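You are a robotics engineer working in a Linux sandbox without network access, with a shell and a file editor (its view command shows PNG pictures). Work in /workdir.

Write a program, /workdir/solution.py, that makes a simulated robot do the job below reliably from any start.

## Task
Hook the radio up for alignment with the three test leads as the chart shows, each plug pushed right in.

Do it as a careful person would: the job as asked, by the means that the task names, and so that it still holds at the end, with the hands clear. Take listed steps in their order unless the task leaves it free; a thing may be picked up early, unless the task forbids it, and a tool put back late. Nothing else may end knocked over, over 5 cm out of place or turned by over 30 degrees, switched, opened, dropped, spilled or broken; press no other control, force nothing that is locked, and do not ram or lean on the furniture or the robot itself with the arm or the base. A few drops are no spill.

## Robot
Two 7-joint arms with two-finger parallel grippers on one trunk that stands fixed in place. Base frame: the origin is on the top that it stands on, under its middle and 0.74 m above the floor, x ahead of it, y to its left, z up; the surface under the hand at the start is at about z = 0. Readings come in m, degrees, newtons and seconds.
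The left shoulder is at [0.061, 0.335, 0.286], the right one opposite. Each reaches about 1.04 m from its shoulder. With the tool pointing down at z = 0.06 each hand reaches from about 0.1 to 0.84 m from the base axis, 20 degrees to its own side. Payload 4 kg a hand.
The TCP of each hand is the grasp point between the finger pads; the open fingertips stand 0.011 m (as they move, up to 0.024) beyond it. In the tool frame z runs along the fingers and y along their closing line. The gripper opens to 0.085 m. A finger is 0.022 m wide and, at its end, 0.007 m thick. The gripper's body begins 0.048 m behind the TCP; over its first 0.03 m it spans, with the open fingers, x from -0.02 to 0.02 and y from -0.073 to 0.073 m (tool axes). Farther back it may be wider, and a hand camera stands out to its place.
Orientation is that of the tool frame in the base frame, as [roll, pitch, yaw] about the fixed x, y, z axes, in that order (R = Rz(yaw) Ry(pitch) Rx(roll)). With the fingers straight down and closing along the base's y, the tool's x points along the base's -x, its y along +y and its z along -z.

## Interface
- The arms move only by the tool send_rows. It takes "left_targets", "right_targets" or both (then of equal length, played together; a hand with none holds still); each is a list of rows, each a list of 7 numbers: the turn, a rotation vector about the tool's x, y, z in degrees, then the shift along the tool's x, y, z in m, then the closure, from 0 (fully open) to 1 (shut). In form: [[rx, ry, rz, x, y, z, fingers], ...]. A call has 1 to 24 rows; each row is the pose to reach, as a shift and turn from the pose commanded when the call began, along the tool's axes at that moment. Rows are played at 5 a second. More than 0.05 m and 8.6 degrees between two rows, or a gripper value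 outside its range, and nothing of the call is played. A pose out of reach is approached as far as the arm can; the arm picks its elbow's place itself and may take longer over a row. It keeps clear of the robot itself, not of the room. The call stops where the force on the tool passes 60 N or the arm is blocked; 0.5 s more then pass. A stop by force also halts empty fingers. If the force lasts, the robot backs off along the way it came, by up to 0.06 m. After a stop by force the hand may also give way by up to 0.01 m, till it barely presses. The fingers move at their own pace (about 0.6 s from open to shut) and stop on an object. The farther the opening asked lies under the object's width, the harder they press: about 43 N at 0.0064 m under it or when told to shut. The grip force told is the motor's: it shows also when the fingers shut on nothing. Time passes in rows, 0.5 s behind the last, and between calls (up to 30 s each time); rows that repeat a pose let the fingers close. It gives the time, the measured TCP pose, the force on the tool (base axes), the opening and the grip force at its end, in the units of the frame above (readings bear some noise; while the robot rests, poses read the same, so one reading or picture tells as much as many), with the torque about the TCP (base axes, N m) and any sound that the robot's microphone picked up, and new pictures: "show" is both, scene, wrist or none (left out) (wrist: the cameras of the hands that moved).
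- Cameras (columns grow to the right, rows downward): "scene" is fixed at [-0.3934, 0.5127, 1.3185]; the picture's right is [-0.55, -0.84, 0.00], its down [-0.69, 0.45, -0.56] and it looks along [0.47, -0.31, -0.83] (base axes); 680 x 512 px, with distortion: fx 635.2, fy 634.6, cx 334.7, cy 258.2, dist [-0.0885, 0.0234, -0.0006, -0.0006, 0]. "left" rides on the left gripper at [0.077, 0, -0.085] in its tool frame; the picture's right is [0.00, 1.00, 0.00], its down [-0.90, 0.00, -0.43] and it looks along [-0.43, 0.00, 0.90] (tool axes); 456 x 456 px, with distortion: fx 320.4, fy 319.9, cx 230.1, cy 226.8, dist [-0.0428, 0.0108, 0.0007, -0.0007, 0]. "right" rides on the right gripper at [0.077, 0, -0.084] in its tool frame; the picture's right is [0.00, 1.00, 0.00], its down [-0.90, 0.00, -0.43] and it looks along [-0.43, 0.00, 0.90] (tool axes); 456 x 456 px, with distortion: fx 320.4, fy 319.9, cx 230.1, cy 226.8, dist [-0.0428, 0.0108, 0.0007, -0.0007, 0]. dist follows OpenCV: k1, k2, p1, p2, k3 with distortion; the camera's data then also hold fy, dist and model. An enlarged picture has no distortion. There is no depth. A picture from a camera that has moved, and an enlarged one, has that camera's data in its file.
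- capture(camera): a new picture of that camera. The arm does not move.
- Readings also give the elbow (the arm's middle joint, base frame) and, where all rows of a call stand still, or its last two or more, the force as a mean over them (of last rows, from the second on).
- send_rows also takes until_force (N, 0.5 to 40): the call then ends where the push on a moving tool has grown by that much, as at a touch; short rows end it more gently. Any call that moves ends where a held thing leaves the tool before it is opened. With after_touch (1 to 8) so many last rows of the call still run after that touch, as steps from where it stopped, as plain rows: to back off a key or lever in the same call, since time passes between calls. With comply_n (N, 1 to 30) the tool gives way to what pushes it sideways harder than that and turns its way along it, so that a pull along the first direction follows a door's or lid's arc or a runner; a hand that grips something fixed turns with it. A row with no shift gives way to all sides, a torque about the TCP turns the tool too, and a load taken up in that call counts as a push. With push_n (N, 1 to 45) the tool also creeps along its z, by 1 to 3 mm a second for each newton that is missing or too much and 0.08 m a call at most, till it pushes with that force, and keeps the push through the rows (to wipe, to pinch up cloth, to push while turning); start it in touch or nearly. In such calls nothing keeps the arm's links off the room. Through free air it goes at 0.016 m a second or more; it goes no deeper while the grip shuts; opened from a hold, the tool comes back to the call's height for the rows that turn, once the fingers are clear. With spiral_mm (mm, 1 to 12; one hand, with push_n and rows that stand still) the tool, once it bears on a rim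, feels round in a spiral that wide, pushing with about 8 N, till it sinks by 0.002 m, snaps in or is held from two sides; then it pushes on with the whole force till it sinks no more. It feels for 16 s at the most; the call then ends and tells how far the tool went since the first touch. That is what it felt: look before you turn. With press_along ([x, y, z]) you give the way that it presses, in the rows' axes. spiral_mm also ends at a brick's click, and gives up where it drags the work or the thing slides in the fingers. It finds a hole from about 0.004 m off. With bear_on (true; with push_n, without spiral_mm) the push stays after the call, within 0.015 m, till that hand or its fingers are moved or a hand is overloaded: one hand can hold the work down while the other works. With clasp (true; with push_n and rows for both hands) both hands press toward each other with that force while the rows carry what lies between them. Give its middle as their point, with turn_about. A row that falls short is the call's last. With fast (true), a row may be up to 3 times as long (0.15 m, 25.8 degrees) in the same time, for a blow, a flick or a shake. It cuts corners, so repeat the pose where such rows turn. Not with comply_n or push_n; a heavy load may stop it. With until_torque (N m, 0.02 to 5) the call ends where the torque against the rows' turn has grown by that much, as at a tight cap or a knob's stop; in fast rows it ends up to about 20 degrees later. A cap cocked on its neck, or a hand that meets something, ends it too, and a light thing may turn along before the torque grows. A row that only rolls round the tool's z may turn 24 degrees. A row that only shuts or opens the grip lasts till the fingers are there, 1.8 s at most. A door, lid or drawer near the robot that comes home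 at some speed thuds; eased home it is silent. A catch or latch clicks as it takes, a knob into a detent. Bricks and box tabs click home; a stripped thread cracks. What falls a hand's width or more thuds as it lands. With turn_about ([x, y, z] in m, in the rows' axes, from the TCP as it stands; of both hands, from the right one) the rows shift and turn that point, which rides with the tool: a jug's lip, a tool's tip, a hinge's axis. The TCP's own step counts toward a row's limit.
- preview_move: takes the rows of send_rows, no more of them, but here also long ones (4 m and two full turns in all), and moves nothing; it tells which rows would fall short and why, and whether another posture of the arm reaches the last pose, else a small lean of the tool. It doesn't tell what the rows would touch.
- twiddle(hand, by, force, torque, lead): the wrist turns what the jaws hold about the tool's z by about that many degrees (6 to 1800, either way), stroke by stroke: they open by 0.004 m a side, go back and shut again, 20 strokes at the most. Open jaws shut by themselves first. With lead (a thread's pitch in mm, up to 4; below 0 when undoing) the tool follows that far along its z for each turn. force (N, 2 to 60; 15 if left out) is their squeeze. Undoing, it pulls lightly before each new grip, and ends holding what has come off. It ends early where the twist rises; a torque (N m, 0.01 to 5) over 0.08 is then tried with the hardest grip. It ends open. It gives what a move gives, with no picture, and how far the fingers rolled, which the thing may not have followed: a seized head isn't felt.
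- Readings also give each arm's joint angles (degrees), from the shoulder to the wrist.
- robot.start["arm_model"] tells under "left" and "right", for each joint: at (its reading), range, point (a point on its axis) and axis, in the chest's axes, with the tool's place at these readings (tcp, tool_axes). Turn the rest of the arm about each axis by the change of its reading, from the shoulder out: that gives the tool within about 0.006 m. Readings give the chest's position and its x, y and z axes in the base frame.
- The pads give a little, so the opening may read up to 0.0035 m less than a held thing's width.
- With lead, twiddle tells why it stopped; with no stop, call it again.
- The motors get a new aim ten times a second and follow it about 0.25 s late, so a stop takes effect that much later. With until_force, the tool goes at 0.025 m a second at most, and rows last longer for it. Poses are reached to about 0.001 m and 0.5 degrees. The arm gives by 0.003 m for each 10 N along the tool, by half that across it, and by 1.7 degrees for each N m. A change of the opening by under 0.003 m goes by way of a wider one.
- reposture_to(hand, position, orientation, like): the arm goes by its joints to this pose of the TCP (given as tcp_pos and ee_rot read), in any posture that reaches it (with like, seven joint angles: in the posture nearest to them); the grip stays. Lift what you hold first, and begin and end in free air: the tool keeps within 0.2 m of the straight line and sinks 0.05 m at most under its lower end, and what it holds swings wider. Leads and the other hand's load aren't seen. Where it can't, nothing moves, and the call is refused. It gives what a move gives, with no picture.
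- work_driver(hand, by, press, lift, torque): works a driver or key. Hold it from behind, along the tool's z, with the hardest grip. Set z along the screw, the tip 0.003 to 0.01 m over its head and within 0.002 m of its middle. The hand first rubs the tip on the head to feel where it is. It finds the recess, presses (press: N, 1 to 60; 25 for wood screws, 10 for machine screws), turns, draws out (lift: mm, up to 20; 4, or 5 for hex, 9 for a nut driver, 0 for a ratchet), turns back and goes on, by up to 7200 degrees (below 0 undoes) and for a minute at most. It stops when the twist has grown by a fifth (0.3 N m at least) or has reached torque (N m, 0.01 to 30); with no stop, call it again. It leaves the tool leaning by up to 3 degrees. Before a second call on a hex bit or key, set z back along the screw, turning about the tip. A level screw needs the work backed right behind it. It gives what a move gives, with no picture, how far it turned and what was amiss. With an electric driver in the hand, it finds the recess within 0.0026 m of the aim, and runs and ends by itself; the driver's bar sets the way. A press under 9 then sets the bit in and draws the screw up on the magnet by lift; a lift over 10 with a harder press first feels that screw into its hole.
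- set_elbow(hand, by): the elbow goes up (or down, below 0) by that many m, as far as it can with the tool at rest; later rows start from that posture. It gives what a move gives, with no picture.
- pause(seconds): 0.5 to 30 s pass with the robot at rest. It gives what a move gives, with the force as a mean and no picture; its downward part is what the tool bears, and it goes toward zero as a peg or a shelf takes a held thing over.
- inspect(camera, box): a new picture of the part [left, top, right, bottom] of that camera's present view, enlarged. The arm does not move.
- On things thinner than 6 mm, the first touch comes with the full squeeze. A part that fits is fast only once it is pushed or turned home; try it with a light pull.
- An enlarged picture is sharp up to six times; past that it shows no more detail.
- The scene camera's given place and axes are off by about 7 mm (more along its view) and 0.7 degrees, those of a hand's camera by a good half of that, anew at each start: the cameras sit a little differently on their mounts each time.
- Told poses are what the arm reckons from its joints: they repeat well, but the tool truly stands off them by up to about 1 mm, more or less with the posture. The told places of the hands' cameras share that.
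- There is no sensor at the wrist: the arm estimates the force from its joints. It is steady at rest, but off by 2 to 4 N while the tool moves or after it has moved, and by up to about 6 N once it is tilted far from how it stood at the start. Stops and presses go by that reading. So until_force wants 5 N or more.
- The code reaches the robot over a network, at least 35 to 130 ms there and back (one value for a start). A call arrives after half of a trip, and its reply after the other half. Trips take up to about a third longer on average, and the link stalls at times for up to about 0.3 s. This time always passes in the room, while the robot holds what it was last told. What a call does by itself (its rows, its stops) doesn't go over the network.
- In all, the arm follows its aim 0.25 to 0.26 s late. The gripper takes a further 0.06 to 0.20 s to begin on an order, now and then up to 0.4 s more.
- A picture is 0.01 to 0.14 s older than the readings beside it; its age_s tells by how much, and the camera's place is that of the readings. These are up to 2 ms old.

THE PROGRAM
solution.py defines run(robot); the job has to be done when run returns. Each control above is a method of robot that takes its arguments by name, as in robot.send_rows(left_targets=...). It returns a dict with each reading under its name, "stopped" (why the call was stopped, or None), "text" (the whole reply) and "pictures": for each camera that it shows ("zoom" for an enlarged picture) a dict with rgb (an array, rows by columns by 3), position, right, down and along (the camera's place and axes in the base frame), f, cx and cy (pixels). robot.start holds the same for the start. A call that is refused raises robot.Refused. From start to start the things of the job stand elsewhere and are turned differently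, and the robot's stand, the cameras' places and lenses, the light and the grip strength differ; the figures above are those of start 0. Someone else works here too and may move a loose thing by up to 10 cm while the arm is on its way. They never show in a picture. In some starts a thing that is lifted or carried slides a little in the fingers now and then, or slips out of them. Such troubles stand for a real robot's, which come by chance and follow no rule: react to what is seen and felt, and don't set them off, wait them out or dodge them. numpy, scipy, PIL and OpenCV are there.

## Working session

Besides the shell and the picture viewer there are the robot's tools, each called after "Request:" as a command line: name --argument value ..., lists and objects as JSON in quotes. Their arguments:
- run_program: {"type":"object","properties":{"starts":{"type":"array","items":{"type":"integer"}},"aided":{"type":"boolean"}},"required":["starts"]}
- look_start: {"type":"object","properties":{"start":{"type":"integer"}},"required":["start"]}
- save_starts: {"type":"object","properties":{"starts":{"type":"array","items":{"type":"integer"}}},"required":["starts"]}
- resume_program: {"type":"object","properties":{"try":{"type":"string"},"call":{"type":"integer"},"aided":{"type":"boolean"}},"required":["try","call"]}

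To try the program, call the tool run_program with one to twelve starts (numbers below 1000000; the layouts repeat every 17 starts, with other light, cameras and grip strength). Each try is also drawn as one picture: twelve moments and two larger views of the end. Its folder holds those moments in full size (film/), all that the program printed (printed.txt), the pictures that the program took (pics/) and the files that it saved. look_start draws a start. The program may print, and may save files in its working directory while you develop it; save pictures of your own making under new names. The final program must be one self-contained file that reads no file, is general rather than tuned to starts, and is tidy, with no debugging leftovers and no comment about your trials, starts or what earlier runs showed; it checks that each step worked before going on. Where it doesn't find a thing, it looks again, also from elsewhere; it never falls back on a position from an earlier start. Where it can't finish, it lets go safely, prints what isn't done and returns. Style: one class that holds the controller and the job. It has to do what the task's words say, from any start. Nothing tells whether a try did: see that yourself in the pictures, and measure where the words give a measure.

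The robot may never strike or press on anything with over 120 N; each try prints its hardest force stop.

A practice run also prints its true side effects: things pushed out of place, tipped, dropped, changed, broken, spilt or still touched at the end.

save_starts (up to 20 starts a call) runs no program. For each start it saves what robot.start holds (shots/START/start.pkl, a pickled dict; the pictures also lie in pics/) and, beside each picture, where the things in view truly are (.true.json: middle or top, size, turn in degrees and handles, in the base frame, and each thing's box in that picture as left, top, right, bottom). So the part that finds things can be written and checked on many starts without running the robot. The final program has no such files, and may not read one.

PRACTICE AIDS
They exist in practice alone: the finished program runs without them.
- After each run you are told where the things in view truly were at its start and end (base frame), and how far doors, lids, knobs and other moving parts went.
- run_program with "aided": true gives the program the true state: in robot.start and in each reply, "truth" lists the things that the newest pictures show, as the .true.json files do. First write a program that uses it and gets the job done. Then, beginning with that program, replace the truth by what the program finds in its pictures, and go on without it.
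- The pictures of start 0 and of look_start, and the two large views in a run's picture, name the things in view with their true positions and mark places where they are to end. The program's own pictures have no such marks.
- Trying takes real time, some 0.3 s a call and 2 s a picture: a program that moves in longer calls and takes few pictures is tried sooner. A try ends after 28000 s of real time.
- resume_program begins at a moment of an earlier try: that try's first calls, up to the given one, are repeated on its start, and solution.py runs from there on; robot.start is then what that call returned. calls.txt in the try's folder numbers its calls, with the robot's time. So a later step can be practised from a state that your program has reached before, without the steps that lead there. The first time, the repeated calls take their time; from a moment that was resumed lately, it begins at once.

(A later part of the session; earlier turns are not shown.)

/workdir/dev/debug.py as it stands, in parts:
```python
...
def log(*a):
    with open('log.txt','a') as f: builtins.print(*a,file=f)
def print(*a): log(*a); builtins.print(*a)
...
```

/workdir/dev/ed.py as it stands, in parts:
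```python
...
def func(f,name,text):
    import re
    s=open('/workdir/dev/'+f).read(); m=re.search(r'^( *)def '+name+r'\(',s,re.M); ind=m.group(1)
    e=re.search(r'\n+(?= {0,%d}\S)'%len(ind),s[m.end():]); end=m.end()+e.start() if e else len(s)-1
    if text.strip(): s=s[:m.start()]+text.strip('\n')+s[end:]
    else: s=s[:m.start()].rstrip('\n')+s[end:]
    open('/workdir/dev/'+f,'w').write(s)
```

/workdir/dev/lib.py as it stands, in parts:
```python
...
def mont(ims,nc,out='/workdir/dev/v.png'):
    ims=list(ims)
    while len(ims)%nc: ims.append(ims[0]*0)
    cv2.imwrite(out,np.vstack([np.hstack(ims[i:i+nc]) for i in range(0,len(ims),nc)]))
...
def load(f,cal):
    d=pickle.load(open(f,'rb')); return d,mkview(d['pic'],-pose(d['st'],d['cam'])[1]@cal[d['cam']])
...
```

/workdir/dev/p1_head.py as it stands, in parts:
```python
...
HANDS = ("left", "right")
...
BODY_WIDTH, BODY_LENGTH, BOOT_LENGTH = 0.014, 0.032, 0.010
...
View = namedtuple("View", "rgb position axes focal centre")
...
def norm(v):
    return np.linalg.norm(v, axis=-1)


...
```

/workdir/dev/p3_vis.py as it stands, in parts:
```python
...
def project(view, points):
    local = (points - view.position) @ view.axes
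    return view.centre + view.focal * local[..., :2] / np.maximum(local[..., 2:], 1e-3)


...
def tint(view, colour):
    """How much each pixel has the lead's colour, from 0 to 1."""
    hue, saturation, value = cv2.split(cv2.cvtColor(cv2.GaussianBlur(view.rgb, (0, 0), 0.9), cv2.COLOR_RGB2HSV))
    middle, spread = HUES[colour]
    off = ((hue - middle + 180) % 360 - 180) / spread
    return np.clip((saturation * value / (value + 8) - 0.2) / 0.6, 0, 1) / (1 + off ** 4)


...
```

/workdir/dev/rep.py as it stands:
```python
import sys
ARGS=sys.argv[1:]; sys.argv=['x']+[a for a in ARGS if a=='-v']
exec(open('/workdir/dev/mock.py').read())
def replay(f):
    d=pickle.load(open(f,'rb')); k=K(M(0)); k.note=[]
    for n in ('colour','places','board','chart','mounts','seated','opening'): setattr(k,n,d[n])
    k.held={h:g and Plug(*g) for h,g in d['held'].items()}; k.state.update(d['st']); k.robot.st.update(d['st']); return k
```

View /workdir/dev/v.png

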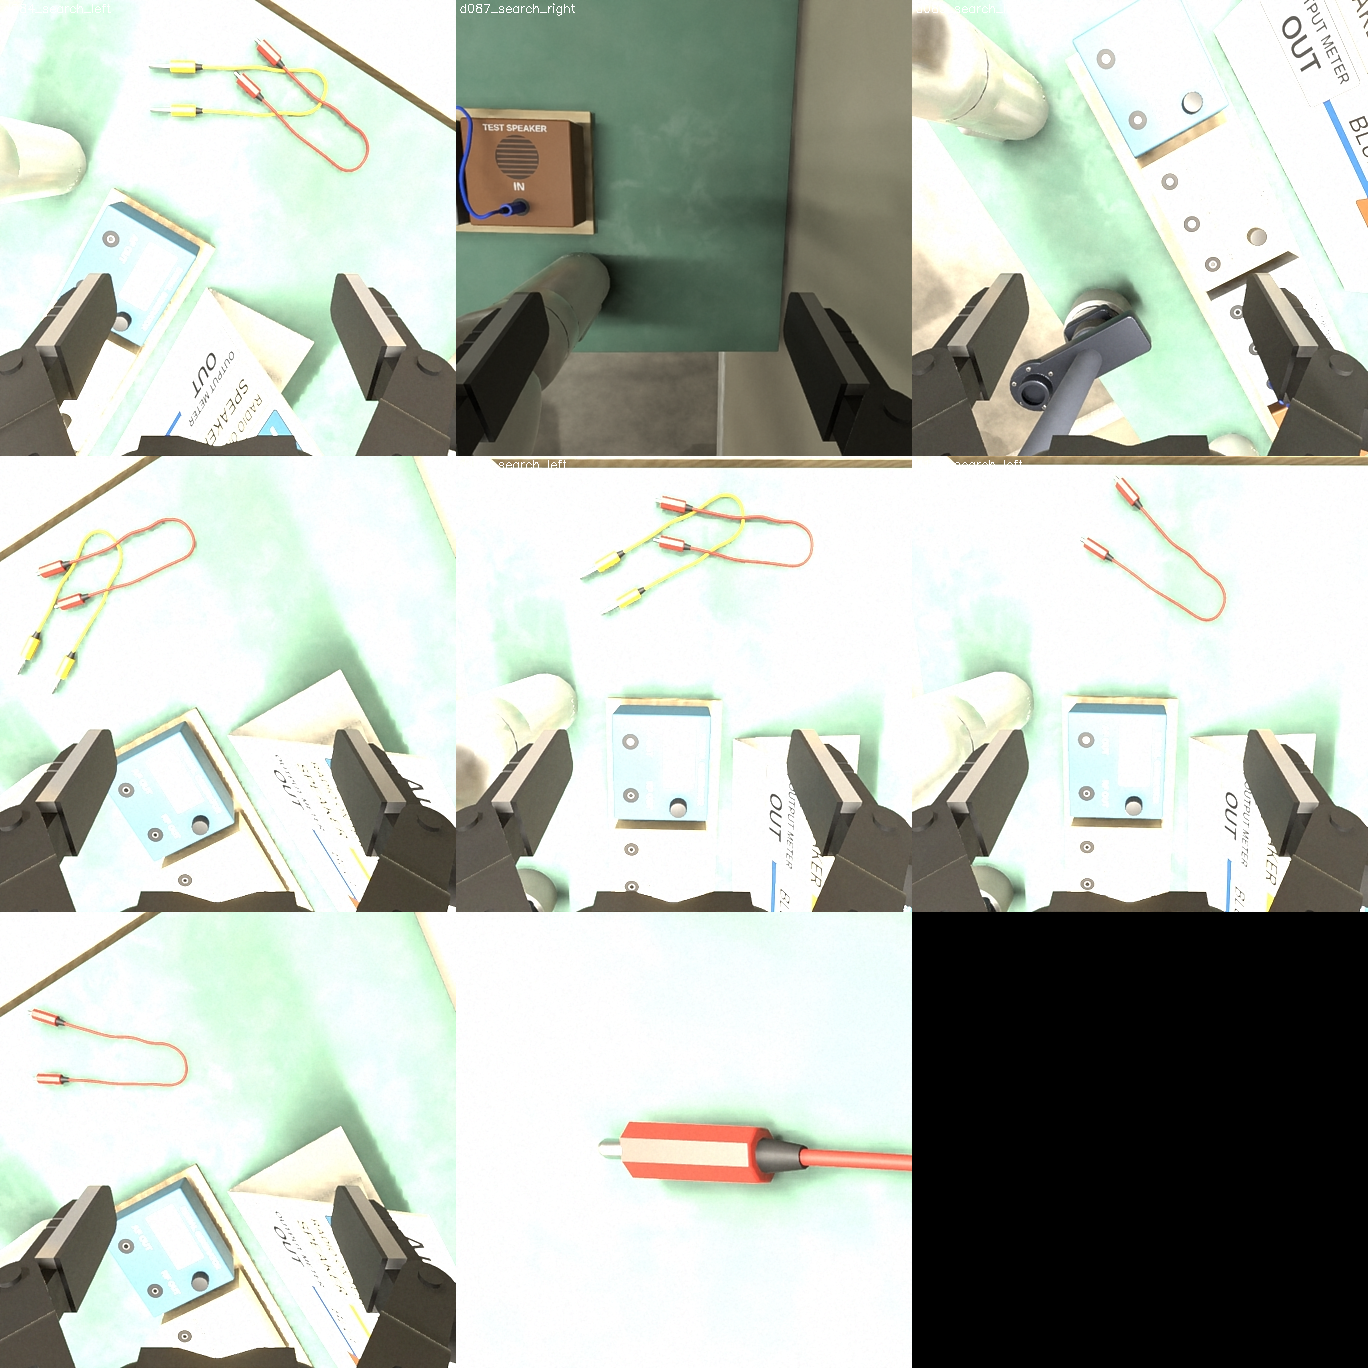

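```bash
cd /workdir && cat dev/lib.py dev/expo.py dev/ed.py dev/build.sh; grep -n "def blobs" -A20 dev/p3_vis.py
```

```text
import pickle,glob,json,sys,time
for _f in ('p1_head','p2_room','p3_vis'): exec(compile(open(f'/workdir/dev/{_f}.py').read(),_f,'exec'))
np.set_printoptions(suppress=True,linewidth=200,precision=2)
def mkview(p,shift=np.zeros(3)):
    rgb=p['rgb']
    if 'dist' in p:
        K=np.array([[p['f'],0,p['cx']],[0,p['fy'],p['cy']],[0,0,1]]); K2=K.copy(); K2[1,1]=p['f']
        rgb=cv2.undistort(rgb,K,np.array(p['dist']),None,K2)
    A=picture_axes(p)
    return View(np.float32(rgb),np.array(p['position'])+shift,A,p['f'],np.array([p['cx'],p['cy']]))
def pose(st,h): return np.array(st[h+'_tcp_pos']),Rotation.from_euler('xyz',st[h+'_ee_rot'],degrees=True).as_matrix()
def draw(view,shapes,text='',gamma=.7,size=None):
    im=np.ascontiguousarray((255*(view.rgb[...,::-1]/255)**gamma).astype(np.uint8))
    for c in shapes:
        w,n=(plug_outline if len(c)==64 else outline)(view,c)
        for p in project(view,w@c): cv2.circle(im,tuple(int(round(x*16)) for x in np.clip(p,-1e4,1e4)),10,(0,255,0),-1,cv2.LINE_AA,4)
    if size: im=cv2.resize(im,(size,size),interpolation=cv2.INTER_AREA)
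    cv2.putText(im,text,(3,12),0,.4,(255,0,255),1); return im
def mont(ims,nc,out='/workdir/dev/v.png'):
    ims=list(ims)
    while len(ims)%nc: ims.append(ims[0]*0)
    cv2.imwrite(out,np.vstack([np.hstack(ims[i:i+nc]) for i in range(0,len(ims),nc)]))
def tplaces(T):
    out={}
    for t in T:
        for k in INSTRUMENTS:
            if k in t['name']: out[k]=np.array([*t['centre'][:2],t.get('yaw',0)+90])
    return out
def tsock(places,name):
    k,o=SOCKETS[name]; return placed(places[k],np.array([SOCKET_ROW,o,PANEL_HEIGHT]))
def calib(run):
    out={}
    for h,k in (('right',2),('left',5)):
        d=pickle.load(open(glob.glob(f'{run}/d00{k}_*')[0],'rb')); out[h]=see_fingers(mkview(d['pic']),*pose(d['st'],h))
    return out
def load(f,cal):
    d=pickle.load(open(f,'rb')); return d,mkview(d['pic'],-pose(d['st'],d['cam'])[1]@cal[d['cam']])
def tplugs(T,colour):
    out=[]
    for t in T:
        if t['name']==colour+' plug':
            ti=np.radians(t['tilt']); d=heading(t['yaw']+270)*np.sin(ti)-UP*np.cos(ti)
            if t['tilt']<30: d=-UP
            out.append((plug_at(np.array(t['centre'])-d*(PIN_LENGTH[colour]-.01)/2,d),t))
    return out
DBG={}
def tplace(T,name):
    t=[t for t in T if t['name']==name][0]; return np.array([*t['centre'][:2],t['yaw']+90])
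def tchart(T):
    pl=tplace(T,'hook-up chart'); return np.r_[placed(pl,np.array([-.0965,0,0]))[:2],pl[2]]
exec(open('/workdir/dev/rep.py').read())
import re,glob,collections
def gained(view,g): return view._replace(rgb=np.float32(np.clip(np.float32(view.rgb)*g,0,255)))
G=[1,1.35,1.7,.55,np.array([1.12,1,.85]),np.array([.88,1,1.15])]
stat=collections.defaultdict(lambda:np.zeros((2,len(G)),int))
for D in ARGS:
    L=open(D+'/log.txt').read().splitlines(); wide=None; seen=set()
    for i,l in enumerate(L[:-1]):
        m=re.match(r'\s+look (\d+) (\w+) (\w+)',l)
        if not m or m[2] not in('search','look_again','hanging_plug','sight_grip','sight_plug'): continue
        f=f'{D}/d{int(m[1]):03d}_{m[2]}_{m[3]}.pkl'; d=pickle.load(open(f,'rb')); view=View(*d['view']); col=d['colour']; kind=m[2]
        if kind=='search' and d['target'] is None: wide=view; continue
        if (kind,col) in seen: continue
        k=replay(f)
        if 'see_plug' in L[i+1]:
            v=[float(x) for x in re.findall(r'-?\d+\.\d*',L[i+1])]
            if v[6]<.6: continue
            p=plug_at(np.array(v[:3])/1000,unit(v[3:6]))
        elif 'see_gripped' not in L[i+1]: continue
        seen.add((kind,col))
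        for j,g in enumerate(G):
            w=gained(view,g); k.look=lambda *a:w; res={}
            if kind=='search':
                res['blob']=any(norm(px-project(wide,p.centre))<10 for px in blobs(gained(wide,g),col,.42)[:6])
                r=k.resting_plug(w,unit(p.centre-w.position)); res[kind]=r is not None and norm(r.centre-p.centre)<.003 and r.along@p.along>.99
            elif kind=='look_again':
                try: r=HookUp.look_again(k,m[3],p); res[kind]=norm(r.centre-p.centre)<.002 and r.along@p.along>.99
                except Setback: res[kind]=False
            elif kind=='hanging_plug':
                r=k.plug_in_air(w,plug_at(d['target'],-UP)); res[kind]=r is not None and norm(r.centre-p.centre)<.012
            else:
                r,roll,fit=see_gripped(w,col,k.held_plug(m[3]))
                if j==0: p=r
                res[kind]=fit>GRIP_FIT and norm(r.centre-p.centre)<.002 and r.along@p.along>.998
                if kind=='sight_plug':
                    n=min(SOCKETS,key=lambda n:norm(k.socket(n)-p.centre)); s=see_socket(w,k.socket(n),.012)
                    if j==0: s0=s
                    res['socket']=s is not None and norm(s-s0)<.0007
            for key,ok in res.items():
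                stat[key,col][:,j]+=[not ok,1]
for key in sorted(stat): print(key,stat[key][0],'of',stat[key][1,0])
def sub(f,a,b,n=1):
    s=open('/workdir/dev/'+f).read(); assert s.count(a)>=1,(f,a[:60]); assert n==0 or s.count(a)==n,(f,s.count(a),a[:60]); open('/workdir/dev/'+f,'w').write(s.replace(a,b))
def func(f,name,text):
    import re
    s=open('/workdir/dev/'+f).read(); m=re.search(r'^( *)def '+name+r'\(',s,re.M); ind=m.group(1)
    e=re.search(r'\n+(?= {0,%d}\S)'%len(ind),s[m.end():]); end=m.end()+e.start() if e else len(s)-1
    if text.strip(): s=s[:m.start()]+text.strip('\n')+s[end:]
    else: s=s[:m.start()].rstrip('\n')+s[end:]
    open('/workdir/dev/'+f,'w').write(s)
#!/bin/bash
cd /workdir/dev; cat p1_head.py p2_room.py p3_vis.py p4_ctrl.py p5_see.py p6_job.py "$@" > ../solution.py; python3 -m pyflakes ../solution.py 2>/dev/null; python3 -c "import ast;ast.parse(open('/workdir/solution.py').read())"; wc -l ../solution.py
315:def blobs(view, colour, distance):
316-    """Pixels in the middle of patches of the lead's colour that are as thick as a plug, the most marked first."""
317-    shrink = min(1.0, 1000 * distance / view.focal)
318-    shade, light = [cv2.resize(image, None, fx=shrink, fy=shrink, interpolation=cv2.INTER_AREA)
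319-                    for image in (tint(view, colour), view.rgb.max(2))]
320-    scale = shrink * view.focal / distance
321-    thin, wide = [cv2.getStructuringElement(cv2.MORPH_ELLIPSE, (int(size * scale) | 1,) * 2) for size in (0.0085, 0.04)]
322-    glints = cv2.morphologyEx(shade, cv2.MORPH_CLOSE, thin)  # a face that mirrors the light has no colour
323-    shade = np.where(light > 220, glints, np.maximum(shade, 0.7 * glints))
324-    thick = cv2.morphologyEx(shade, cv2.MORPH_OPEN, thin) - cv2.morphologyEx(shade, cv2.MORPH_OPEN, wide)
325-    found = []
326-    for level in (0.6, 0.45, 0.33, 0.22, 0.15):
327-        _, labels, sizes, middles = cv2.connectedComponentsWithStats(np.uint8(thick > level))
328-        areas = sizes[:, 4] / (scale ** 2 * BODY_WIDTH * BODY_LENGTH)
329-        taken = {0, *(labels[int(y), int(x)] for x, y in found)}
330-        found += [middles[k] for k in np.argsort(np.abs(areas - 1)) if k not in taken and 0.25 < areas[k] < 3.5]
331-    return [(middle + 0.5) / shrink - 0.5 for middle in found]
332-
333-
334-def boot_sign(sight, plug):
335-    """Above zero where the black boot and the cable show behind the plug rather than in front of it."""
```

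```bash
cd /workdir && sed -n 116,175p dev/p3_vis.py; ls -d runs/*/ | wc -l; ls runs/0[2-3]*/d*_search_*.pkl | wc -l; nproc
```

```text
def outline(view, corners, part=slice(None), count=80):
    """Points round the outline of a convex part, as weights of the corners, and their normals in the picture."""
    pixels, one = project(view, corners[part]), np.eye(len(corners))[part]
    hull = cv2.convexHull(np.float32(pixels), returnPoints=False).ravel()
    sides = pixels[np.roll(hull, -1)] - pixels[hull]
    way = np.r_[0, np.cumsum(norm(sides) + 1e-6)]
    share, side = np.modf(np.interp((np.arange(count) + 0.5) / count * way[-1], way, np.arange(len(way))))
    side = side.astype(int)
    weights = (1 - share[:, None]) * one[hull[side]] + share[:, None] * one[np.roll(hull, -1)[side]]
    return weights, unit(sides[side, ::-1] * [1, -1])


@lru_cache
def plug_corners(colour):
    """Corners of a plug's eight-sided body (32), boot (16) and pin (16). The pin points along z."""
    radius, half, pin = BODY_WIDTH / 2 / np.cos(np.pi / 8), BODY_LENGTH / 2, PIN_RADIUS[colour]
    rings = [(radius - 0.0004, half), (radius, half - 0.0004), (radius, 0.001 - half), (radius - 0.001, -half),
             (0.0045, -half), (0.0032, -half - BOOT_LENGTH), (pin, half), (pin, half + PIN_LENGTH[colour])]
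    return np.vstack([ring(size, 8, height) for size, height in rings])


def plug_outline(view, corners):
    """Outline of what shows of a plug's colour: its body, less the boot or the pin where that stands in front."""
    body = outline(view, corners, slice(32))
    rear, front = corners[32:40].mean(0), corners[48:56].mean(0)
    level = (view.position - rear) @ unit(front - rear)
    if 0 < level < BODY_LENGTH:
        return body
    cover = outline(view, corners, slice(32, 48) if level <= 0 else slice(48, 64), 40)
    on_body, on_cover = project(view, body[0] @ corners), project(view, cover[0] @ corners)
    free = ((on_body[:, None] - on_cover) * cover[1]).sum(2).max(1) > 0
    over = ((on_cover[:, None] - on_body) * body[1]).sum(2).max(1) < 0
    return np.vstack([body[0][free], cover[0][over]]), np.vstack([body[1][free], -cover[1][over]])


def plug_creases(view, corners):
    """Points on the long edges between the faces of a plug that are in view, with normals to their darker side."""
    front, rear, one = corners[8:16], corners[16:24], np.eye(len(corners))
    facing = np.argsort(-unit(front - front.mean(0)) @ (view.position - front.mean(0)))[:2]
    share = np.linspace(0.1, 0.9, 14)[:, None, None]
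    weights = (1 - share) * one[8 + facing] + share * one[16 + facing]
    normals = unit((project(view, front) - project(view, rear))[facing, ::-1] * [1, -1])
    pixels, step = project(view, weights @ corners), 0.0015 * scale_at(view, corners[0]) * normals
    fall = np.nansum(sample(view.rgb, pixels - step) - sample(view.rgb, pixels + step), (0, 2))
    return np.vstack(weights), np.tile(normals * np.where(fall < 0, -1, 1)[:, None], (len(share), 1))


def plug_sights(view, colour):
    return [Sight(view, tint(view, colour), plug_outline),
            Sight(view, 1.5 * np.log(cv2.GaussianBlur(view.rgb.sum(2), (0, 0), 0.9) + 20), plug_creases)]


def outline_scores(sight, corners, shifts, slack=0.0008):
    """For each shift of a body, the share of its outline across which the shade falls off."""
    weights, normals = sight.outline(sight.view, corners)
    pixels = project(sight.view, weights @ corners + shifts[:, None])
    step = slack * scale_at(sight.view, corners[0]) * normals
    fall = sample(sight.shade, pixels - step) - sample(sight.shade, pixels + step)
    return np.clip(np.nan_to_num(fall) / 0.3, -1, 1).mean(1)

103
1094
2
```

```bash
cd /workdir && cat > /tmp/a.py <<'E'
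exec(open('/workdir/dev/lib.py').read())
ims=[]
for f,(x,y) in (('d084_search_left',(255,70)),('d103_search_left',(220,70)),('d195_search_left',(200,65))):
    d=pickle.load(open(f'/workdir/runs/034_start55015/{f}.pkl','rb')); v=View(*d['view']); v=v._replace(rgb=np.float32(v.rgb))
    print(v.rgb.shape,v.focal); s=len(v.rgb)/456; x,y,r=int(x*s),int(y*s),int(50*s)
    t=tint(v,'red')
    ims.append(cv2.resize(np.uint8(v.rgb[y-r:y+r,x-r:x+r,::-1]),(400,400),interpolation=cv2.INTER_NEAREST))
    ims.append(cv2.resize(np.uint8(np.dstack([t[y-r:y+r,x-r:x+r]*255]*3)),(400,400),interpolation=cv2.INTER_NEAREST))
    print(t[y-r:y+r,x-r:x+r].max())
d=pickle.load(open(f'/workdir/runs/034_start55015/d207_search_left.pkl','rb')); v=View(*d['view']); s=len(v.rgb)/456
print(v.rgb[int(205*s):int(275*s):6,int(240*s)])
mont(ims,2)
E
python3 /tmp/a.py; ls -l dev/v.png
```

```text
(456, 456, 3) 308.8
0.58057034
(456, 456, 3) 308.8
0.5555925
(456, 456, 3) 308.8
0.43281054
[[198 231 200]
 [205 190 162]
 [254 120  94]
 [254 118  93]
 [255 226 204]
 [255 244 220]
 [255 246 219]
 [253 244 219]
 [230 134 110]
 [253 125 101]
 [254 125  99]
 [175 208 178]]
-rw-r--r-- 1 agent agent 299310 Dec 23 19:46 dev/v.png
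```

View /workdir/dev/v.png

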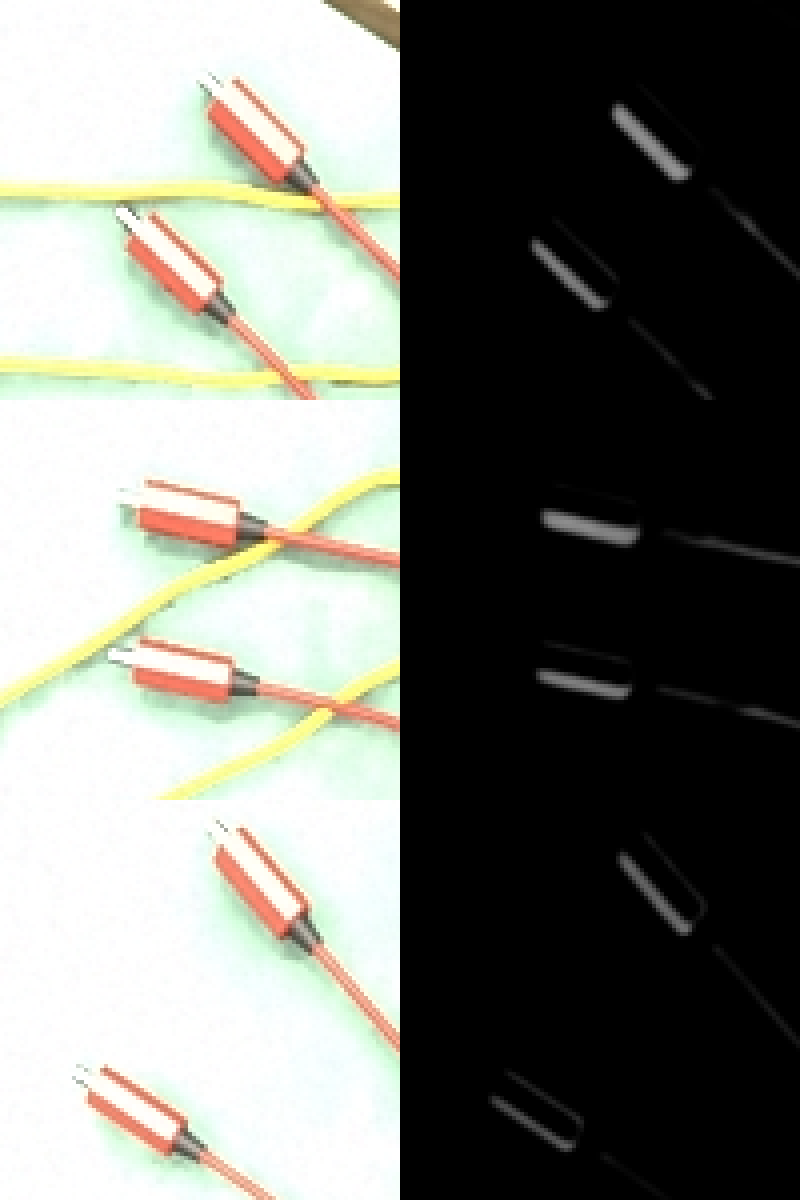

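```bash
cd /workdir && grep -A3 -E "look [0-9]+ \w+ left" runs/034_start55015/log.txt | grep -E "look [0-9]+|see_|locate" | awk '/look/{l=$2" "$3" "$4; next}{print l, $0}' | grep left | cut -c1-150
```

```text
5 survey left       see_fingers [ 2.7 -2.1  2.4]
28 hanging_plug left       see_plug [ 264.4 -162.7  193.6] [-0.05 -0.12 -0.99] 0.69
29 hanging_plug left       see_plug [ 263.8 -164.6  192.2] [-0.05 -0.11 -0.99] 0.67
31 hanging_plug left       see_plug [ 264.  -164.2  192.2] [-0.05 -0.12 -0.99] 0.61
31 hanging_plug left       see_plug [ 263.2 -167.   191. ] [-0.01  0.04 -1.  ] 0.65
33 hanging_plug left       see_plug [ 264.  -164.1  193.5] [-0.04 -0.09 -0.99] 0.61
33 hanging_plug left       see_plug [ 264.  -164.2  193.5] [-0.04 -0.09 -1.  ] 0.61
34 hanging_plug left       see_plug [ 264.  -163.9  194.1] [-0.04 -0.1  -0.99] 0.62
34 hanging_plug left       see_plug [ 264.  -163.9  194.1] [-0.04 -0.1  -0.99] 0.62
36 hanging_plug left       see_plug [ 264.2 -163.5  193.8] [-0.04 -0.1  -0.99] 0.63
36 hanging_plug left       see_plug [ 264.2 -163.6  193.7] [-0.04 -0.1  -0.99] 0.63
40 sight_grip left       see_gripped [ 1.8 -0.  -2.3] sw 5.8 0.87
43 follow_instrument left       locate [ 0.248 -0.286 -3.467] 0.21
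43 follow_instrument left       locate [  0.23   -0.372 -25.467] 0.26
46 sight_plug left       see_over_socket None
49 sight_plug left       see_over_socket d [ 0.2 -0.2 -0. ] sw 2.4 tip [-0.1  0.1 -6.9]
60 sight_grip left       see_gripped [-0.   0.1 -0. ] sw 0.2 0.88
65 sight_plug left       see_gripped [ 0.6 -0.2 -0.2] sw -0.9 0.86
65 sight_plug left       see_socket [-3.4 -0.2 -0.2]
68 sight_plug left       see_gripped [-0.6 -0.1  0.2] sw 0.8 0.87
68 sight_plug left       see_socket [-3.8 -0.1  0. ]
78 seat left       see_plug [ 182.9 -178.    82.8] [-0.    0.03 -1.  ] 0.86
121 search left       see_plug [187.4 483.1   6.8] [-0.87 -0.49  0.  ] 0.89
122 search left       see_plug [240.4 647.9   7.1] [ 1.   -0.02  0.  ] 0.00
122 search left       see_plug [241.2 639.1  40.4] [ 0.95 -0.13  0.28] 0.00
123 search left       see_plug [160.3 531.3   7.2] [-0.87 -0.49  0.  ] 0.88
127 look_again left       see_plug [160.4 531.1   7. ] [-0.87 -0.49  0.  ] 0.90
150 sight_grip left       see_gripped [ 0.5 -0.1  0. ] sw 0.5 0.76
153 follow_instrument left       locate [ 0.224 -0.116 -1.767] 0.53
156 sight_plug left       see_over_socket None
159 sight_plug left       see_over_socket None
171 sight_grip left       see_gripped [-0.8  0.1  0.5] sw 1.5 0.84
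176 sight_plug left       see_gripped [ 0.4 -0.  -0.1] sw -0.4 0.83
176 sight_plug left       see_socket [-2.3 -0.4 -0.5]
179 sight_plug left       see_gripped [-0.2 -0.1 -0.1] sw -0.1 0.87
179 sight_plug left       see_socket [-2.5 -0.6 -0.5]
189 seat left       see_plug [185.7  17.4  82.2] [-0.05 -0.03 -1.  ] 0.79
207 search left       see_plug [205.9 544.8   7. ] [-0.85  0.53  0.  ] 0.84
210 look_again left       see_plug [204.9 544.8   7.1] [-0.85  0.53 -0.  ] 0.86
233 sight_grip left       see_gripped [-1.2 -0.3  1. ] sw 3.0 0.84
238 sight_plug left       see_gripped [ 0.3  0.  -0.1] sw -0.5 0.91
238 sight_plug left       see_socket [-0.1 -1.   0.1]
241 sight_plug left       see_gripped [-1.4 -0.1  0.6] sw 1.9 0.85
241 sight_plug left       see_socket [-0.2 -0.8  0. ]
250 seat left       see_plug [190.  219.6  82.2] [-0.04 -0.02 -1.  ] 0.75
256 follow_instrument left       locate [ 0.228  0.078 -2.967] 0.36
256 follow_instrument left       locate [ 0.32   0.169 24.833] 0.23
259 sight_plug left       see_over_socket d [ 0.9  0.  -0.4] sw -2.0 tip [ -0.2  -1.6 -20. ]
262 sight_plug left       see_over_socket d [ 0.7  0.1 -0.3] sw -1.4 tip [ 1.2 -0.4 -6.7]
```

```bash
cd /workdir && cat > /tmp/b.py <<'E'
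exec(open('/workdir/dev/lib.py').read())
out=[]
for D in sorted(glob.glob('/workdir/runs/0[2-3]*_start*')):
    for f in sorted(glob.glob(D+'/d00*_survey_*.pkl'))[:2]:
        d=pickle.load(open(f,'rb')); rgb=d['view'][0][:260]
        out.append((np.median(rgb),(rgb.max(2)>250).mean(),f.split('runs/')[1]))
out.sort()
for o in out[:5]+out[-10:]: print(o)
print(len(out))
out=[]
for f in glob.glob('/workdir/shots/*/start.pkl'):
    d=pickle.load(open(f,'rb'))
    for h in HANDS:
        rgb=d['pictures'][h]['rgb'][:260]; out.append((np.median(rgb),(rgb.max(2)>250).mean().round(2),f.split('/')[-2],h))
out.sort(); print(len(out),out[:4],out[-6:])
E
python3 /tmp/b.py
```

```text
(np.float64(75.0), np.float64(0.0), '024_start310/d007_survey_right.pkl')
(np.float64(79.0), np.float64(0.0), '020_start102/d002_survey_left.pkl')
(np.float64(79.0), np.float64(0.0), '021_start500004/d002_survey_left.pkl')
(np.float64(79.0), np.float64(0.0), '022_start20007/d004_survey_right.pkl')
(np.float64(79.0), np.float64(0.0), '022_start21008/d005_survey_left.pkl')
(np.float64(134.0), np.float64(0.10693319838056681), '021_start12030/d002_survey_left.pkl')
(np.float64(134.0), np.float64(0.11810053981106612), '024_start302/d005_survey_left.pkl')
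(np.float64(135.0), np.float64(0.06982118758434548), '022_start15002/d005_survey_left.pkl')
(np.float64(137.0), np.float64(0.11519062078272604), '022_start7006/d005_survey_left.pkl')
(np.float64(139.0), np.float64(0.09261133603238866), '020_start250/d002_survey_left.pkl')
(np.float64(139.0), np.float64(0.11762820512820513), '021_start7006/d005_survey_left.pkl')
(np.float64(153.0), np.float64(0.1758940620782726), '034_start60008/d002_survey_left.pkl')
(np.float64(153.0), np.float64(0.18709514170040487), '021_start8017/d007_survey_right.pkl')
(np.float64(160.0), np.float64(0.19597672064777327), '021_start3024/d002_survey_left.pkl')
(np.float64(253.0), np.float64(0.8482709176788125), '034_start55015/d005_survey_left.pkl')
142
34 [(np.float64(90.0), np.float64(0.01), '11', 'left'), (np.float64(96.0), np.float64(0.0), '0', 'right'), (np.float64(102.0), np.float64(0.0), '8', 'left'), (np.float64(104.0), np.float64(0.0), '8', 'right')] [(np.float64(136.0), np.float64(0.12), '6', 'right'), (np.float64(137.0), np.float64(0.01), '12', 'right'), (np.float64(138.0), np.float64(0.05), '2', 'left'), (np.float64(141.0), np.float64(0.01), '3', 'right'), (np.float64(148.0), np.float64(0.16), '5', 'right'), (np.float64(150.0), np.float64(0.11), '2', 'right')]
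```

Request:
save_starts --starts '[900001,900002,900003,900004,900005,900006,900007,900008,900009,900010,900011,900012,900013,900014,900015,900016,900017,900018,900019,900020]'

```text
shots/900001: start.pkl, pics/000_scene.true.json, pics/000_right.true.json, pics/000_left.true.json
shots/900002: start.pkl, pics/000_scene.true.json, pics/000_right.true.json, pics/000_left.true.json
shots/900003: start.pkl, pics/000_scene.true.json, pics/000_right.true.json, pics/000_left.true.json
shots/900004: start.pkl, pics/000_scene.true.json, pics/000_right.true.json, pics/000_left.true.json
shots/900005: start.pkl, pics/000_scene.true.json, pics/000_right.true.json, pics/000_left.true.json
shots/900006: start.pkl, pics/000_scene.true.json, pics/000_right.true.json, pics/000_left.true.json
shots/900007: start.pkl, pics/000_scene.true.json, pics/000_right.true.json, pics/000_left.true.json
shots/900008: start.pkl, pics/000_scene.true.json, pics/000_right.true.json, pics/000_left.true.json
shots/900009: start.pkl, pics/000_scene.true.json, pics/000_right.true.json, pics/000_left.true.json
shots/900010: start.pkl, pics/000_scene.true.json, pics/000_right.true.json, pics/000_left.true.json
shots/900011: start.pkl, pics/000_scene.true.json, pics/000_right.true.json, pics/000_left.true.json
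shots/900012: start.pkl, pics/000_scene.true.json, pics/000_right.true.json, pics/000_left.true.json
shots/900013: start.pkl, pics/000_scene.true.json, pics/000_right.true.json, pics/000_left.true.json
shots/900014: start.pkl, pics/000_scene.true.json, pics/000_right.true.json, pics/000_left.true.json
shots/900015: start.pkl, pics/000_scene.true.json, pics/000_right.true.json, pics/000_left.true.json
shots/900016: start.pkl, pics/000_scene.true.json, pics/000_right.true.json, pics/000_left.true.json
shots/900017: start.pkl, pics/000_scene.true.json, pics/000_right.true.json, pics/000_left.true.json
shots/900018: start.pkl, pics/000_scene.true.json, pics/000_right.true.json, pics/000_left.true.json
shots/900019: start.pkl, pics/000_scene.true.json, pics/000_right.true.json, pics/000_left.true.json
shots/900020: start.pkl, pics/000_scene.true.json, pics/000_right.true.json, pics/000_left.true.json
```

```bash
cd /workdir; df -h /workdir | tail -1; ls runs/034_start55015/pics | head -5; ls runs/034_start55015/film | head -3
```

```text
/dev/vda        252G  8.2G   73G  11% /
000_left.json
000_left.png
000_right.json
000_right.png
000_scene.json
00_0s.png
01_30s.png
02_53s.png
```

```bash
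cd /workdir && cat > dev/camstat.py <<'E'
exec(open('/workdir/dev/lib.py').read())
out=[]
fs=glob.glob('/workdir/shots/*/pics/000_left.png')+glob.glob('/workdir/shots/*/pics/000_right.png')+glob.glob('/workdir/runs/034*/pics/000_left.png')+glob.glob('/workdir/runs/034*/pics/000_right.png')
for f in fs:
    im=cv2.imread(f); g=np.float32(im).mean(2)
    out.append((float(np.median(im[:260])),float((im[:260].max(2)>250).mean().round(2)),float(np.median(np.abs(g-cv2.blur(g,(3,3)))).round(2)),f.split('/')[-3],f[-9:-4]))
out.sort(); print(len(out)); [print(o) for o in out[:5]+out[-8:]]
E
python3 dev/camstat.py
python3 - <<'E'
import cv2,glob,numpy as np,json
ims=[]
for d in sorted(glob.glob('/workdir/shots/9000*')):
    T=json.load(open(d+'/pics/000_scene.true.json')); T=T if isinstance(T,list) else T.get('things',T)
    b=[t for t in T if t['name']=='hook-up chart'][0]['box']; im=cv2.imread(d+'/pics/000_scene.png'); b=[int(x) for x in b]
    ims.append(cv2.resize(im[max(b[1],0):b[3],max(b[0],0):b[2]],(260,260),interpolation=cv2.INTER_CUBIC))
cv2.imwrite('/workdir/dev/v.png',np.vstack([np.hstack(ims[i:i+5]) for i in range(0,20,5)]))
E
ls -l dev/v.png
```

```text
98
(80.0, 0.0, 1.3700000047683716, '900007', 'right')
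(88.0, 0.0, 0.7799999713897705, '900013', '_left')
(90.0, 0.0, 1.3700000047683716, '034_start58015', '_left')
(90.0, 0.01, 1.2200000286102295, '11', '_left')
(96.0, 0.0, 1.409999966621399, '900001', 'right')
(145.0, 0.04, 0.7400000095367432, '034_start55015', 'right')
(145.0, 0.05, 1.2599999904632568, '900007', '_left')
(145.0, 0.17, 0.47999998927116394, '034_start60008', '_left')
(148.0, 0.16, 0.6299999952316284, '5', 'right')
(150.0, 0.03, 0.4399999976158142, '900015', '_left')
(150.0, 0.11, 1.440000057220459, '2', 'right')
(155.0, 0.14, 0.7799999713897705, '034_start60008', 'right')
(254.0, 0.85, 0.5899999737739563, '034_start55015', '_left')
-rw-r--r-- 1 agent agent 299310 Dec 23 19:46 dev/v.png
Traceback (most recent call last):
  File "<stdin>", line 5, in <module>
IndexError: list index out of range
```

```bash
cd /workdir && head -c 500 shots/900001/pics/000_scene.true.json; python3 - <<'E'
import cv2,glob,numpy as np,json
ims=[]
for d in sorted(glob.glob('/workdir/shots/9000*')):
    im=cv2.imread(d+'/pics/000_scene.png')
    ims.append(cv2.resize(im[60:360,200:500],(300,300),interpolation=cv2.INTER_CUBIC))
cv2.imwrite('/workdir/dev/v.png',np.vstack([np.hstack(ims[i:i+5]) for i in range(0,20,5)]))
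E
ls -l dev/v.png
```

```text
{"time_s": 0.0, "things": [{"name": "red test lead", "centre": [0.426, 0.591, 0.003], "corners": [[0.334, 0.606, 0.007], [0.342, 0.551, 0.007], [0.502, 0.583, 0.002], [0.494, 0.619, 0.002]], "top_z": 0.007, "box": [114, 213, 145, 263]}, {"name": "red plug", "centre": [0.31, 0.602, 0.007], "size": [0.014, 0.014, 0.052], "yaw": -82.0, "tilt": 90, "foot_top_z": [0.0, 0.014], "box": [108, 262, 117, 280]}, {"name": "red plug", "centre": [0.318, 0.548, 0.007], "size": [0.014, 0.014, 0.052], "yaw": -82-rw-r--r-- 1 agent agent 3036679 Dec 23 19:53 dev/v.png
```

View /workdir/dev/v.png

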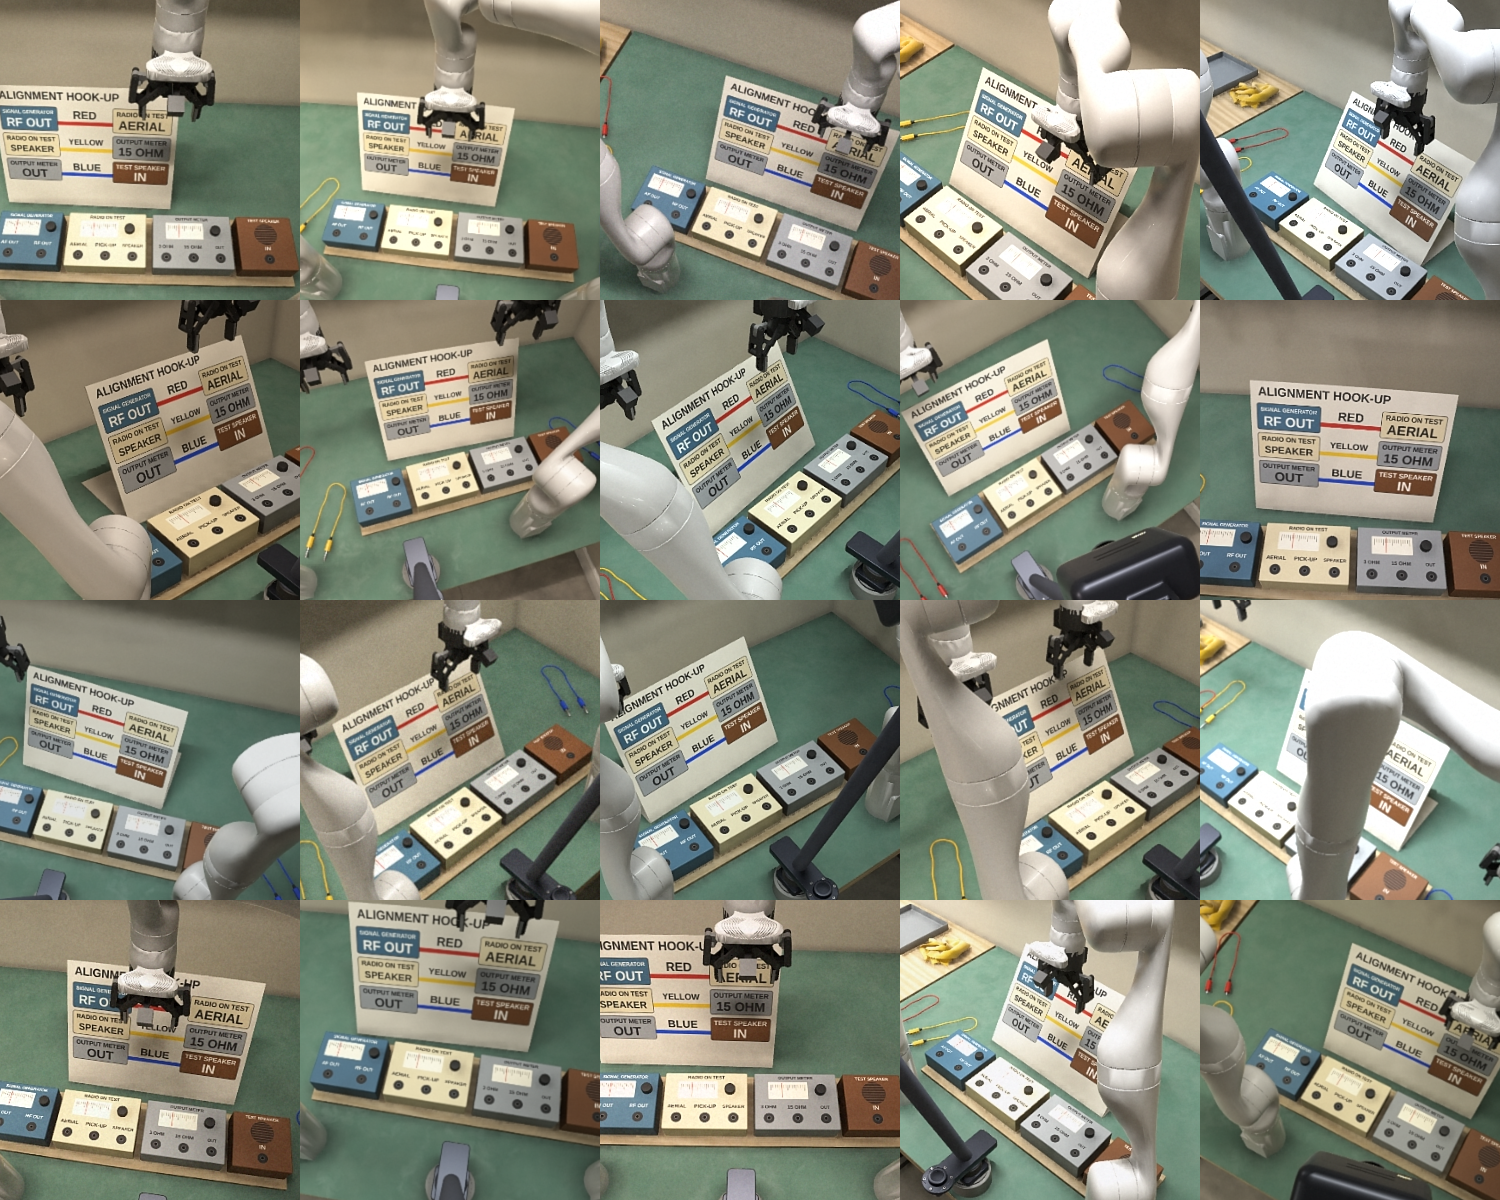

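```bash
cd /workdir && cat > dev/blobtest.py <<'E'
exec(open('/workdir/dev/lib.py').read())
import re,collections
def blobs2(view, colour, distance):
    shrink = min(1.0, 1000 * distance / view.focal)
    shade, light = [cv2.resize(image, None, fx=shrink, fy=shrink, interpolation=cv2.INTER_AREA)
                    for image in (tint(view, colour), view.rgb.max(2))]
    scale = shrink * view.focal / distance
    thin, wide = [cv2.getStructuringElement(cv2.MORPH_ELLIPSE, (int(size * scale) | 1,) * 2) for size in (0.0085, 0.04)]
    glints = cv2.morphologyEx(shade, cv2.MORPH_CLOSE, thin)  # a face that mirrors the light has no colour
    shade = np.where(light > 220, glints, np.maximum(shade, 0.7 * glints))
    broad = cv2.morphologyEx(shade, cv2.MORPH_OPEN, wide)
    thick = cv2.morphologyEx(shade, cv2.MORPH_OPEN, thin) - broad
    faded = cv2.GaussianBlur(shade - broad, (0, 0), 0.003 * scale) * (cv2.blur(light, wide.shape) > 220)
    faded = cv2.dilate(faded, thin)
    found = []
    for image, level in [*product([thick], (0.6, 0.45, 0.33, 0.22, 0.15)), *product([faded], (0.3, 0.2, 0.14, 0.1, 0.07))]:
        _, labels, sizes, middles = cv2.connectedComponentsWithStats(np.uint8(image > level))
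        areas = sizes[:, 4] / (scale ** 2 * BODY_WIDTH * BODY_LENGTH)
        taken = {0, *(labels[int(y), int(x)] for x, y in found)}
        found += [middles[k] for k in np.argsort(np.abs(areas - 1)) if k not in taken and 0.25 < areas[k] < 3.5]
    return [(middle + 0.5) / shrink - 0.5 for middle in found]
def gained(view,g): return view._replace(rgb=np.float32(np.clip(np.float32(view.rgb)*g,0,255)))
cases=[]
for D in sorted(glob.glob('/workdir/runs/02[129]_start*')+glob.glob('/workdir/runs/034_start*')):
    try: L=open(D+'/log.txt').read().splitlines()
    except Exception: continue
    for i,l in enumerate(L[:-1]):
        m=re.match(r'\s+look (\d+) (search) (\w+)',l)
        if not m: continue
        f=f'{D}/d{int(m[1]):03d}_{m[2]}_{m[3]}.pkl'; d=pickle.load(open(f,'rb'))
        if d['target'] is None: cases.append([f,View(*d['view']),d['colour'],[]]); continue
        if 'see_plug' in L[i+1]:
            v=[float(x) for x in re.findall(r'-?\d+\.\d*',L[i+1])]
            if v[6]>.6: cases[-1][3].append(project(cases[-1][1],np.array(v[:3])/1000))
G=(1,1.7,2.2,2.8)
for fn in (blobs,blobs2):
    st=collections.defaultdict(lambda:np.zeros((3,len(G)),int))
    for f,v,col,P in cases:
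        if '55015' in f:
            if col=='red' and f[-24:].count('left'): print(f[-22:],np.round(fn(gained(v,1),col,.42)[:8]).astype(int).tolist())
            continue
        for j,g in enumerate(G):
            B=fn(gained(v,g),col,.42)[:8]
            st[col][:,j]+=[sum(not any(norm(b-p)<10 for b in B) for p in P),len(P),len(B)]
    for c in st: print(fn.__name__,c,st[c].tolist())
E
python3 dev/blobtest.py
```

```text
5/d084_search_left.pkl []
5/d089_search_left.pkl []
5/d095_search_left.pkl []
5/d103_search_left.pkl []
5/d107_search_left.pkl []
5/d113_search_left.pkl []
5/d195_search_left.pkl []
5/d200_search_left.pkl []
5/d206_search_left.pkl [[51, 167]]
blobs blue [[0, 1, 15, 60], [92, 92, 92, 92], [92, 92, 77, 32]]
blobs yellow [[0, 4, 18, 47], [96, 96, 96, 96], [295, 327, 313, 277]]
blobs red [[1, 4, 21, 67], [113, 113, 113, 113], [118, 116, 97, 50]]
5/d084_search_left.pkl [[267, 56], [247, 89], [352, 126]]
5/d089_search_left.pkl []
5/d095_search_left.pkl [[59, 114], [74, 147]]
5/d103_search_left.pkl [[217, 52], [215, 91], [263, 59], [260, 98]]
5/d107_search_left.pkl []
5/d113_search_left.pkl [[56, 115], [74, 147]]
5/d195_search_left.pkl [[215, 41], [188, 99]]
5/d200_search_left.pkl []
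5/d206_search_left.pkl [[51, 167], [50, 106]]
blobs2 blue [[0, 0, 0, 12], [92, 92, 92, 92], [92, 155, 211, 153]]
blobs2 yellow [[0, 2, 14, 28], [96, 96, 96, 96], [298, 382, 383, 373]]
blobs2 red [[1, 0, 0, 12], [113, 113, 113, 113], [118, 265, 217, 140]]
```

```bash
cd /workdir && mkdir -p dev/keep034 && cp -n dev/p[1-6]_*.py dev/keep034/ && cat > /tmp/e.py <<'E'
exec(open('/workdir/dev/ed.py').read())
func('p3_vis.py','blobs','''
def blobs(view, colour, distance):
    """Pixels in the middle of patches of the lead's colour that may be plugs, the most marked first.

    Such a patch is as thick as a plug, except in glare, where a single face may be all that keeps its colour.
    """
    shrink = min(1.0, 1000 * distance / view.focal)
    shade, light = [cv2.resize(image, None, fx=shrink, fy=shrink, interpolation=cv2.INTER_AREA)
                    for image in (tint(view, colour), view.rgb.max(2))]
    scale = shrink * view.focal / distance
    thin, wide = [cv2.getStructuringElement(cv2.MORPH_ELLIPSE, (int(size * scale) | 1,) * 2) for size in (0.0085, 0.04)]
    glints = cv2.morphologyEx(shade, cv2.MORPH_CLOSE, thin)  # a face that mirrors the light has no colour
    shade = np.where(light > 220, glints, np.maximum(shade, 0.7 * glints))
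    broad = cv2.morphologyEx(shade, cv2.MORPH_OPEN, wide)
    thick = cv2.morphologyEx(shade, cv2.MORPH_OPEN, thin) - broad
    glare = cv2.blur(light, wide.shape) > 220
    faded = cv2.dilate(cv2.GaussianBlur(shade - broad, (0, 0), 0.003 * scale) * glare, thin)
    masks = [thick > level for level in (0.6, 0.45, 0.33, 0.22, 0.15)]
    masks += [faded > level for level in (0.3, 0.2, 0.14, 0.1, 0.07)]
    found = []
    for mask in masks:
        _, labels, sizes, middles = cv2.connectedComponentsWithStats(np.uint8(mask))
        areas = sizes[:, 4] / (scale ** 2 * BODY_WIDTH * BODY_LENGTH)
        taken = {0, *(labels[int(y), int(x)] for x, y in found)}
        found += [middles[k] for k in np.argsort(np.abs(areas - 1)) if k not in taken and 0.25 < areas[k] < 3.5]
    return [(middle + 0.5) / shrink - 0.5 for middle in found]
''')
E
python3 /tmp/e.py; bash dev/build.sh; awk 'length>120{print FILENAME": "FNR": "$0}' dev/p1_head.py dev/p2_room.py dev/p3_vis.py dev/p4_ctrl.py dev/p5_see.py dev/p6_job.py
python3 - <<'E'
import re
s=open('/workdir/solution.py').read()
names=re.findall(r'def (\w+)',s)+re.findall(r'\b([A-Z][A-Z_]{2,})\b',s)+re.findall(r'self\.(\w+) =',s)+['namedtuple','suppress','lru_cache','product','Slerp']
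print('unused',[n for n in set(names) if len(re.findall(r'\b'+n+r'\b',s))<2])
E
grep -lE "thud|left the tool" runs/034*/log.txt; grep -hE "^   ! " runs/034*/log.txt | grep -v snap | cut -c1-170 | head -30
```

```text
1581 ../solution.py
dev/p5_see.py: 26:                 self.travel(hand, [self.view_goal(hand, target, slanted_axes(-UP, heading(SIDE[hand] * (way - less)), lean),
dev/p6_job.py: 181:         self.travel(giver, [Goal(plug.centre + [x, SIDE[giver] * y, z], slanted_axes(-UP, heading(SIDE[giver] * way), 30),
dev/p6_job.py: 206:         rests = [rest for rest in rests if np.ptp([BODY_WIDTH / 2, *box_distance(rest + ring(0.016, 8), boxes)]) < 0.001]
dev/p6_job.py: 254:         ends, distances = ([], (0.37, 0.43)) if self.held[hand] is None else ([target, self.anchor(hand)], (0.25, 0.29, 0.33))
dev/p6_job.py: 256:             goal = self.view_goal(hand, target, slanted_axes(-UP, heading(SIDE[hand] * way), lean), distance, aside=aside)
dev/p6_job.py: 311:             plug, fit = see_plug(self.look(hand, home, 0.09), self.colour, guesses, (0.001, 0.002, 0.01, 0.03, 0.03, 0.1))
unused ['__init__', 'INTER_AREA', 'PICK', 'MORPH_TOPHAT', 'MORPH_ELLIPSE', 'MORPH_CLOSE', 'INTER_LINEAR']
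```

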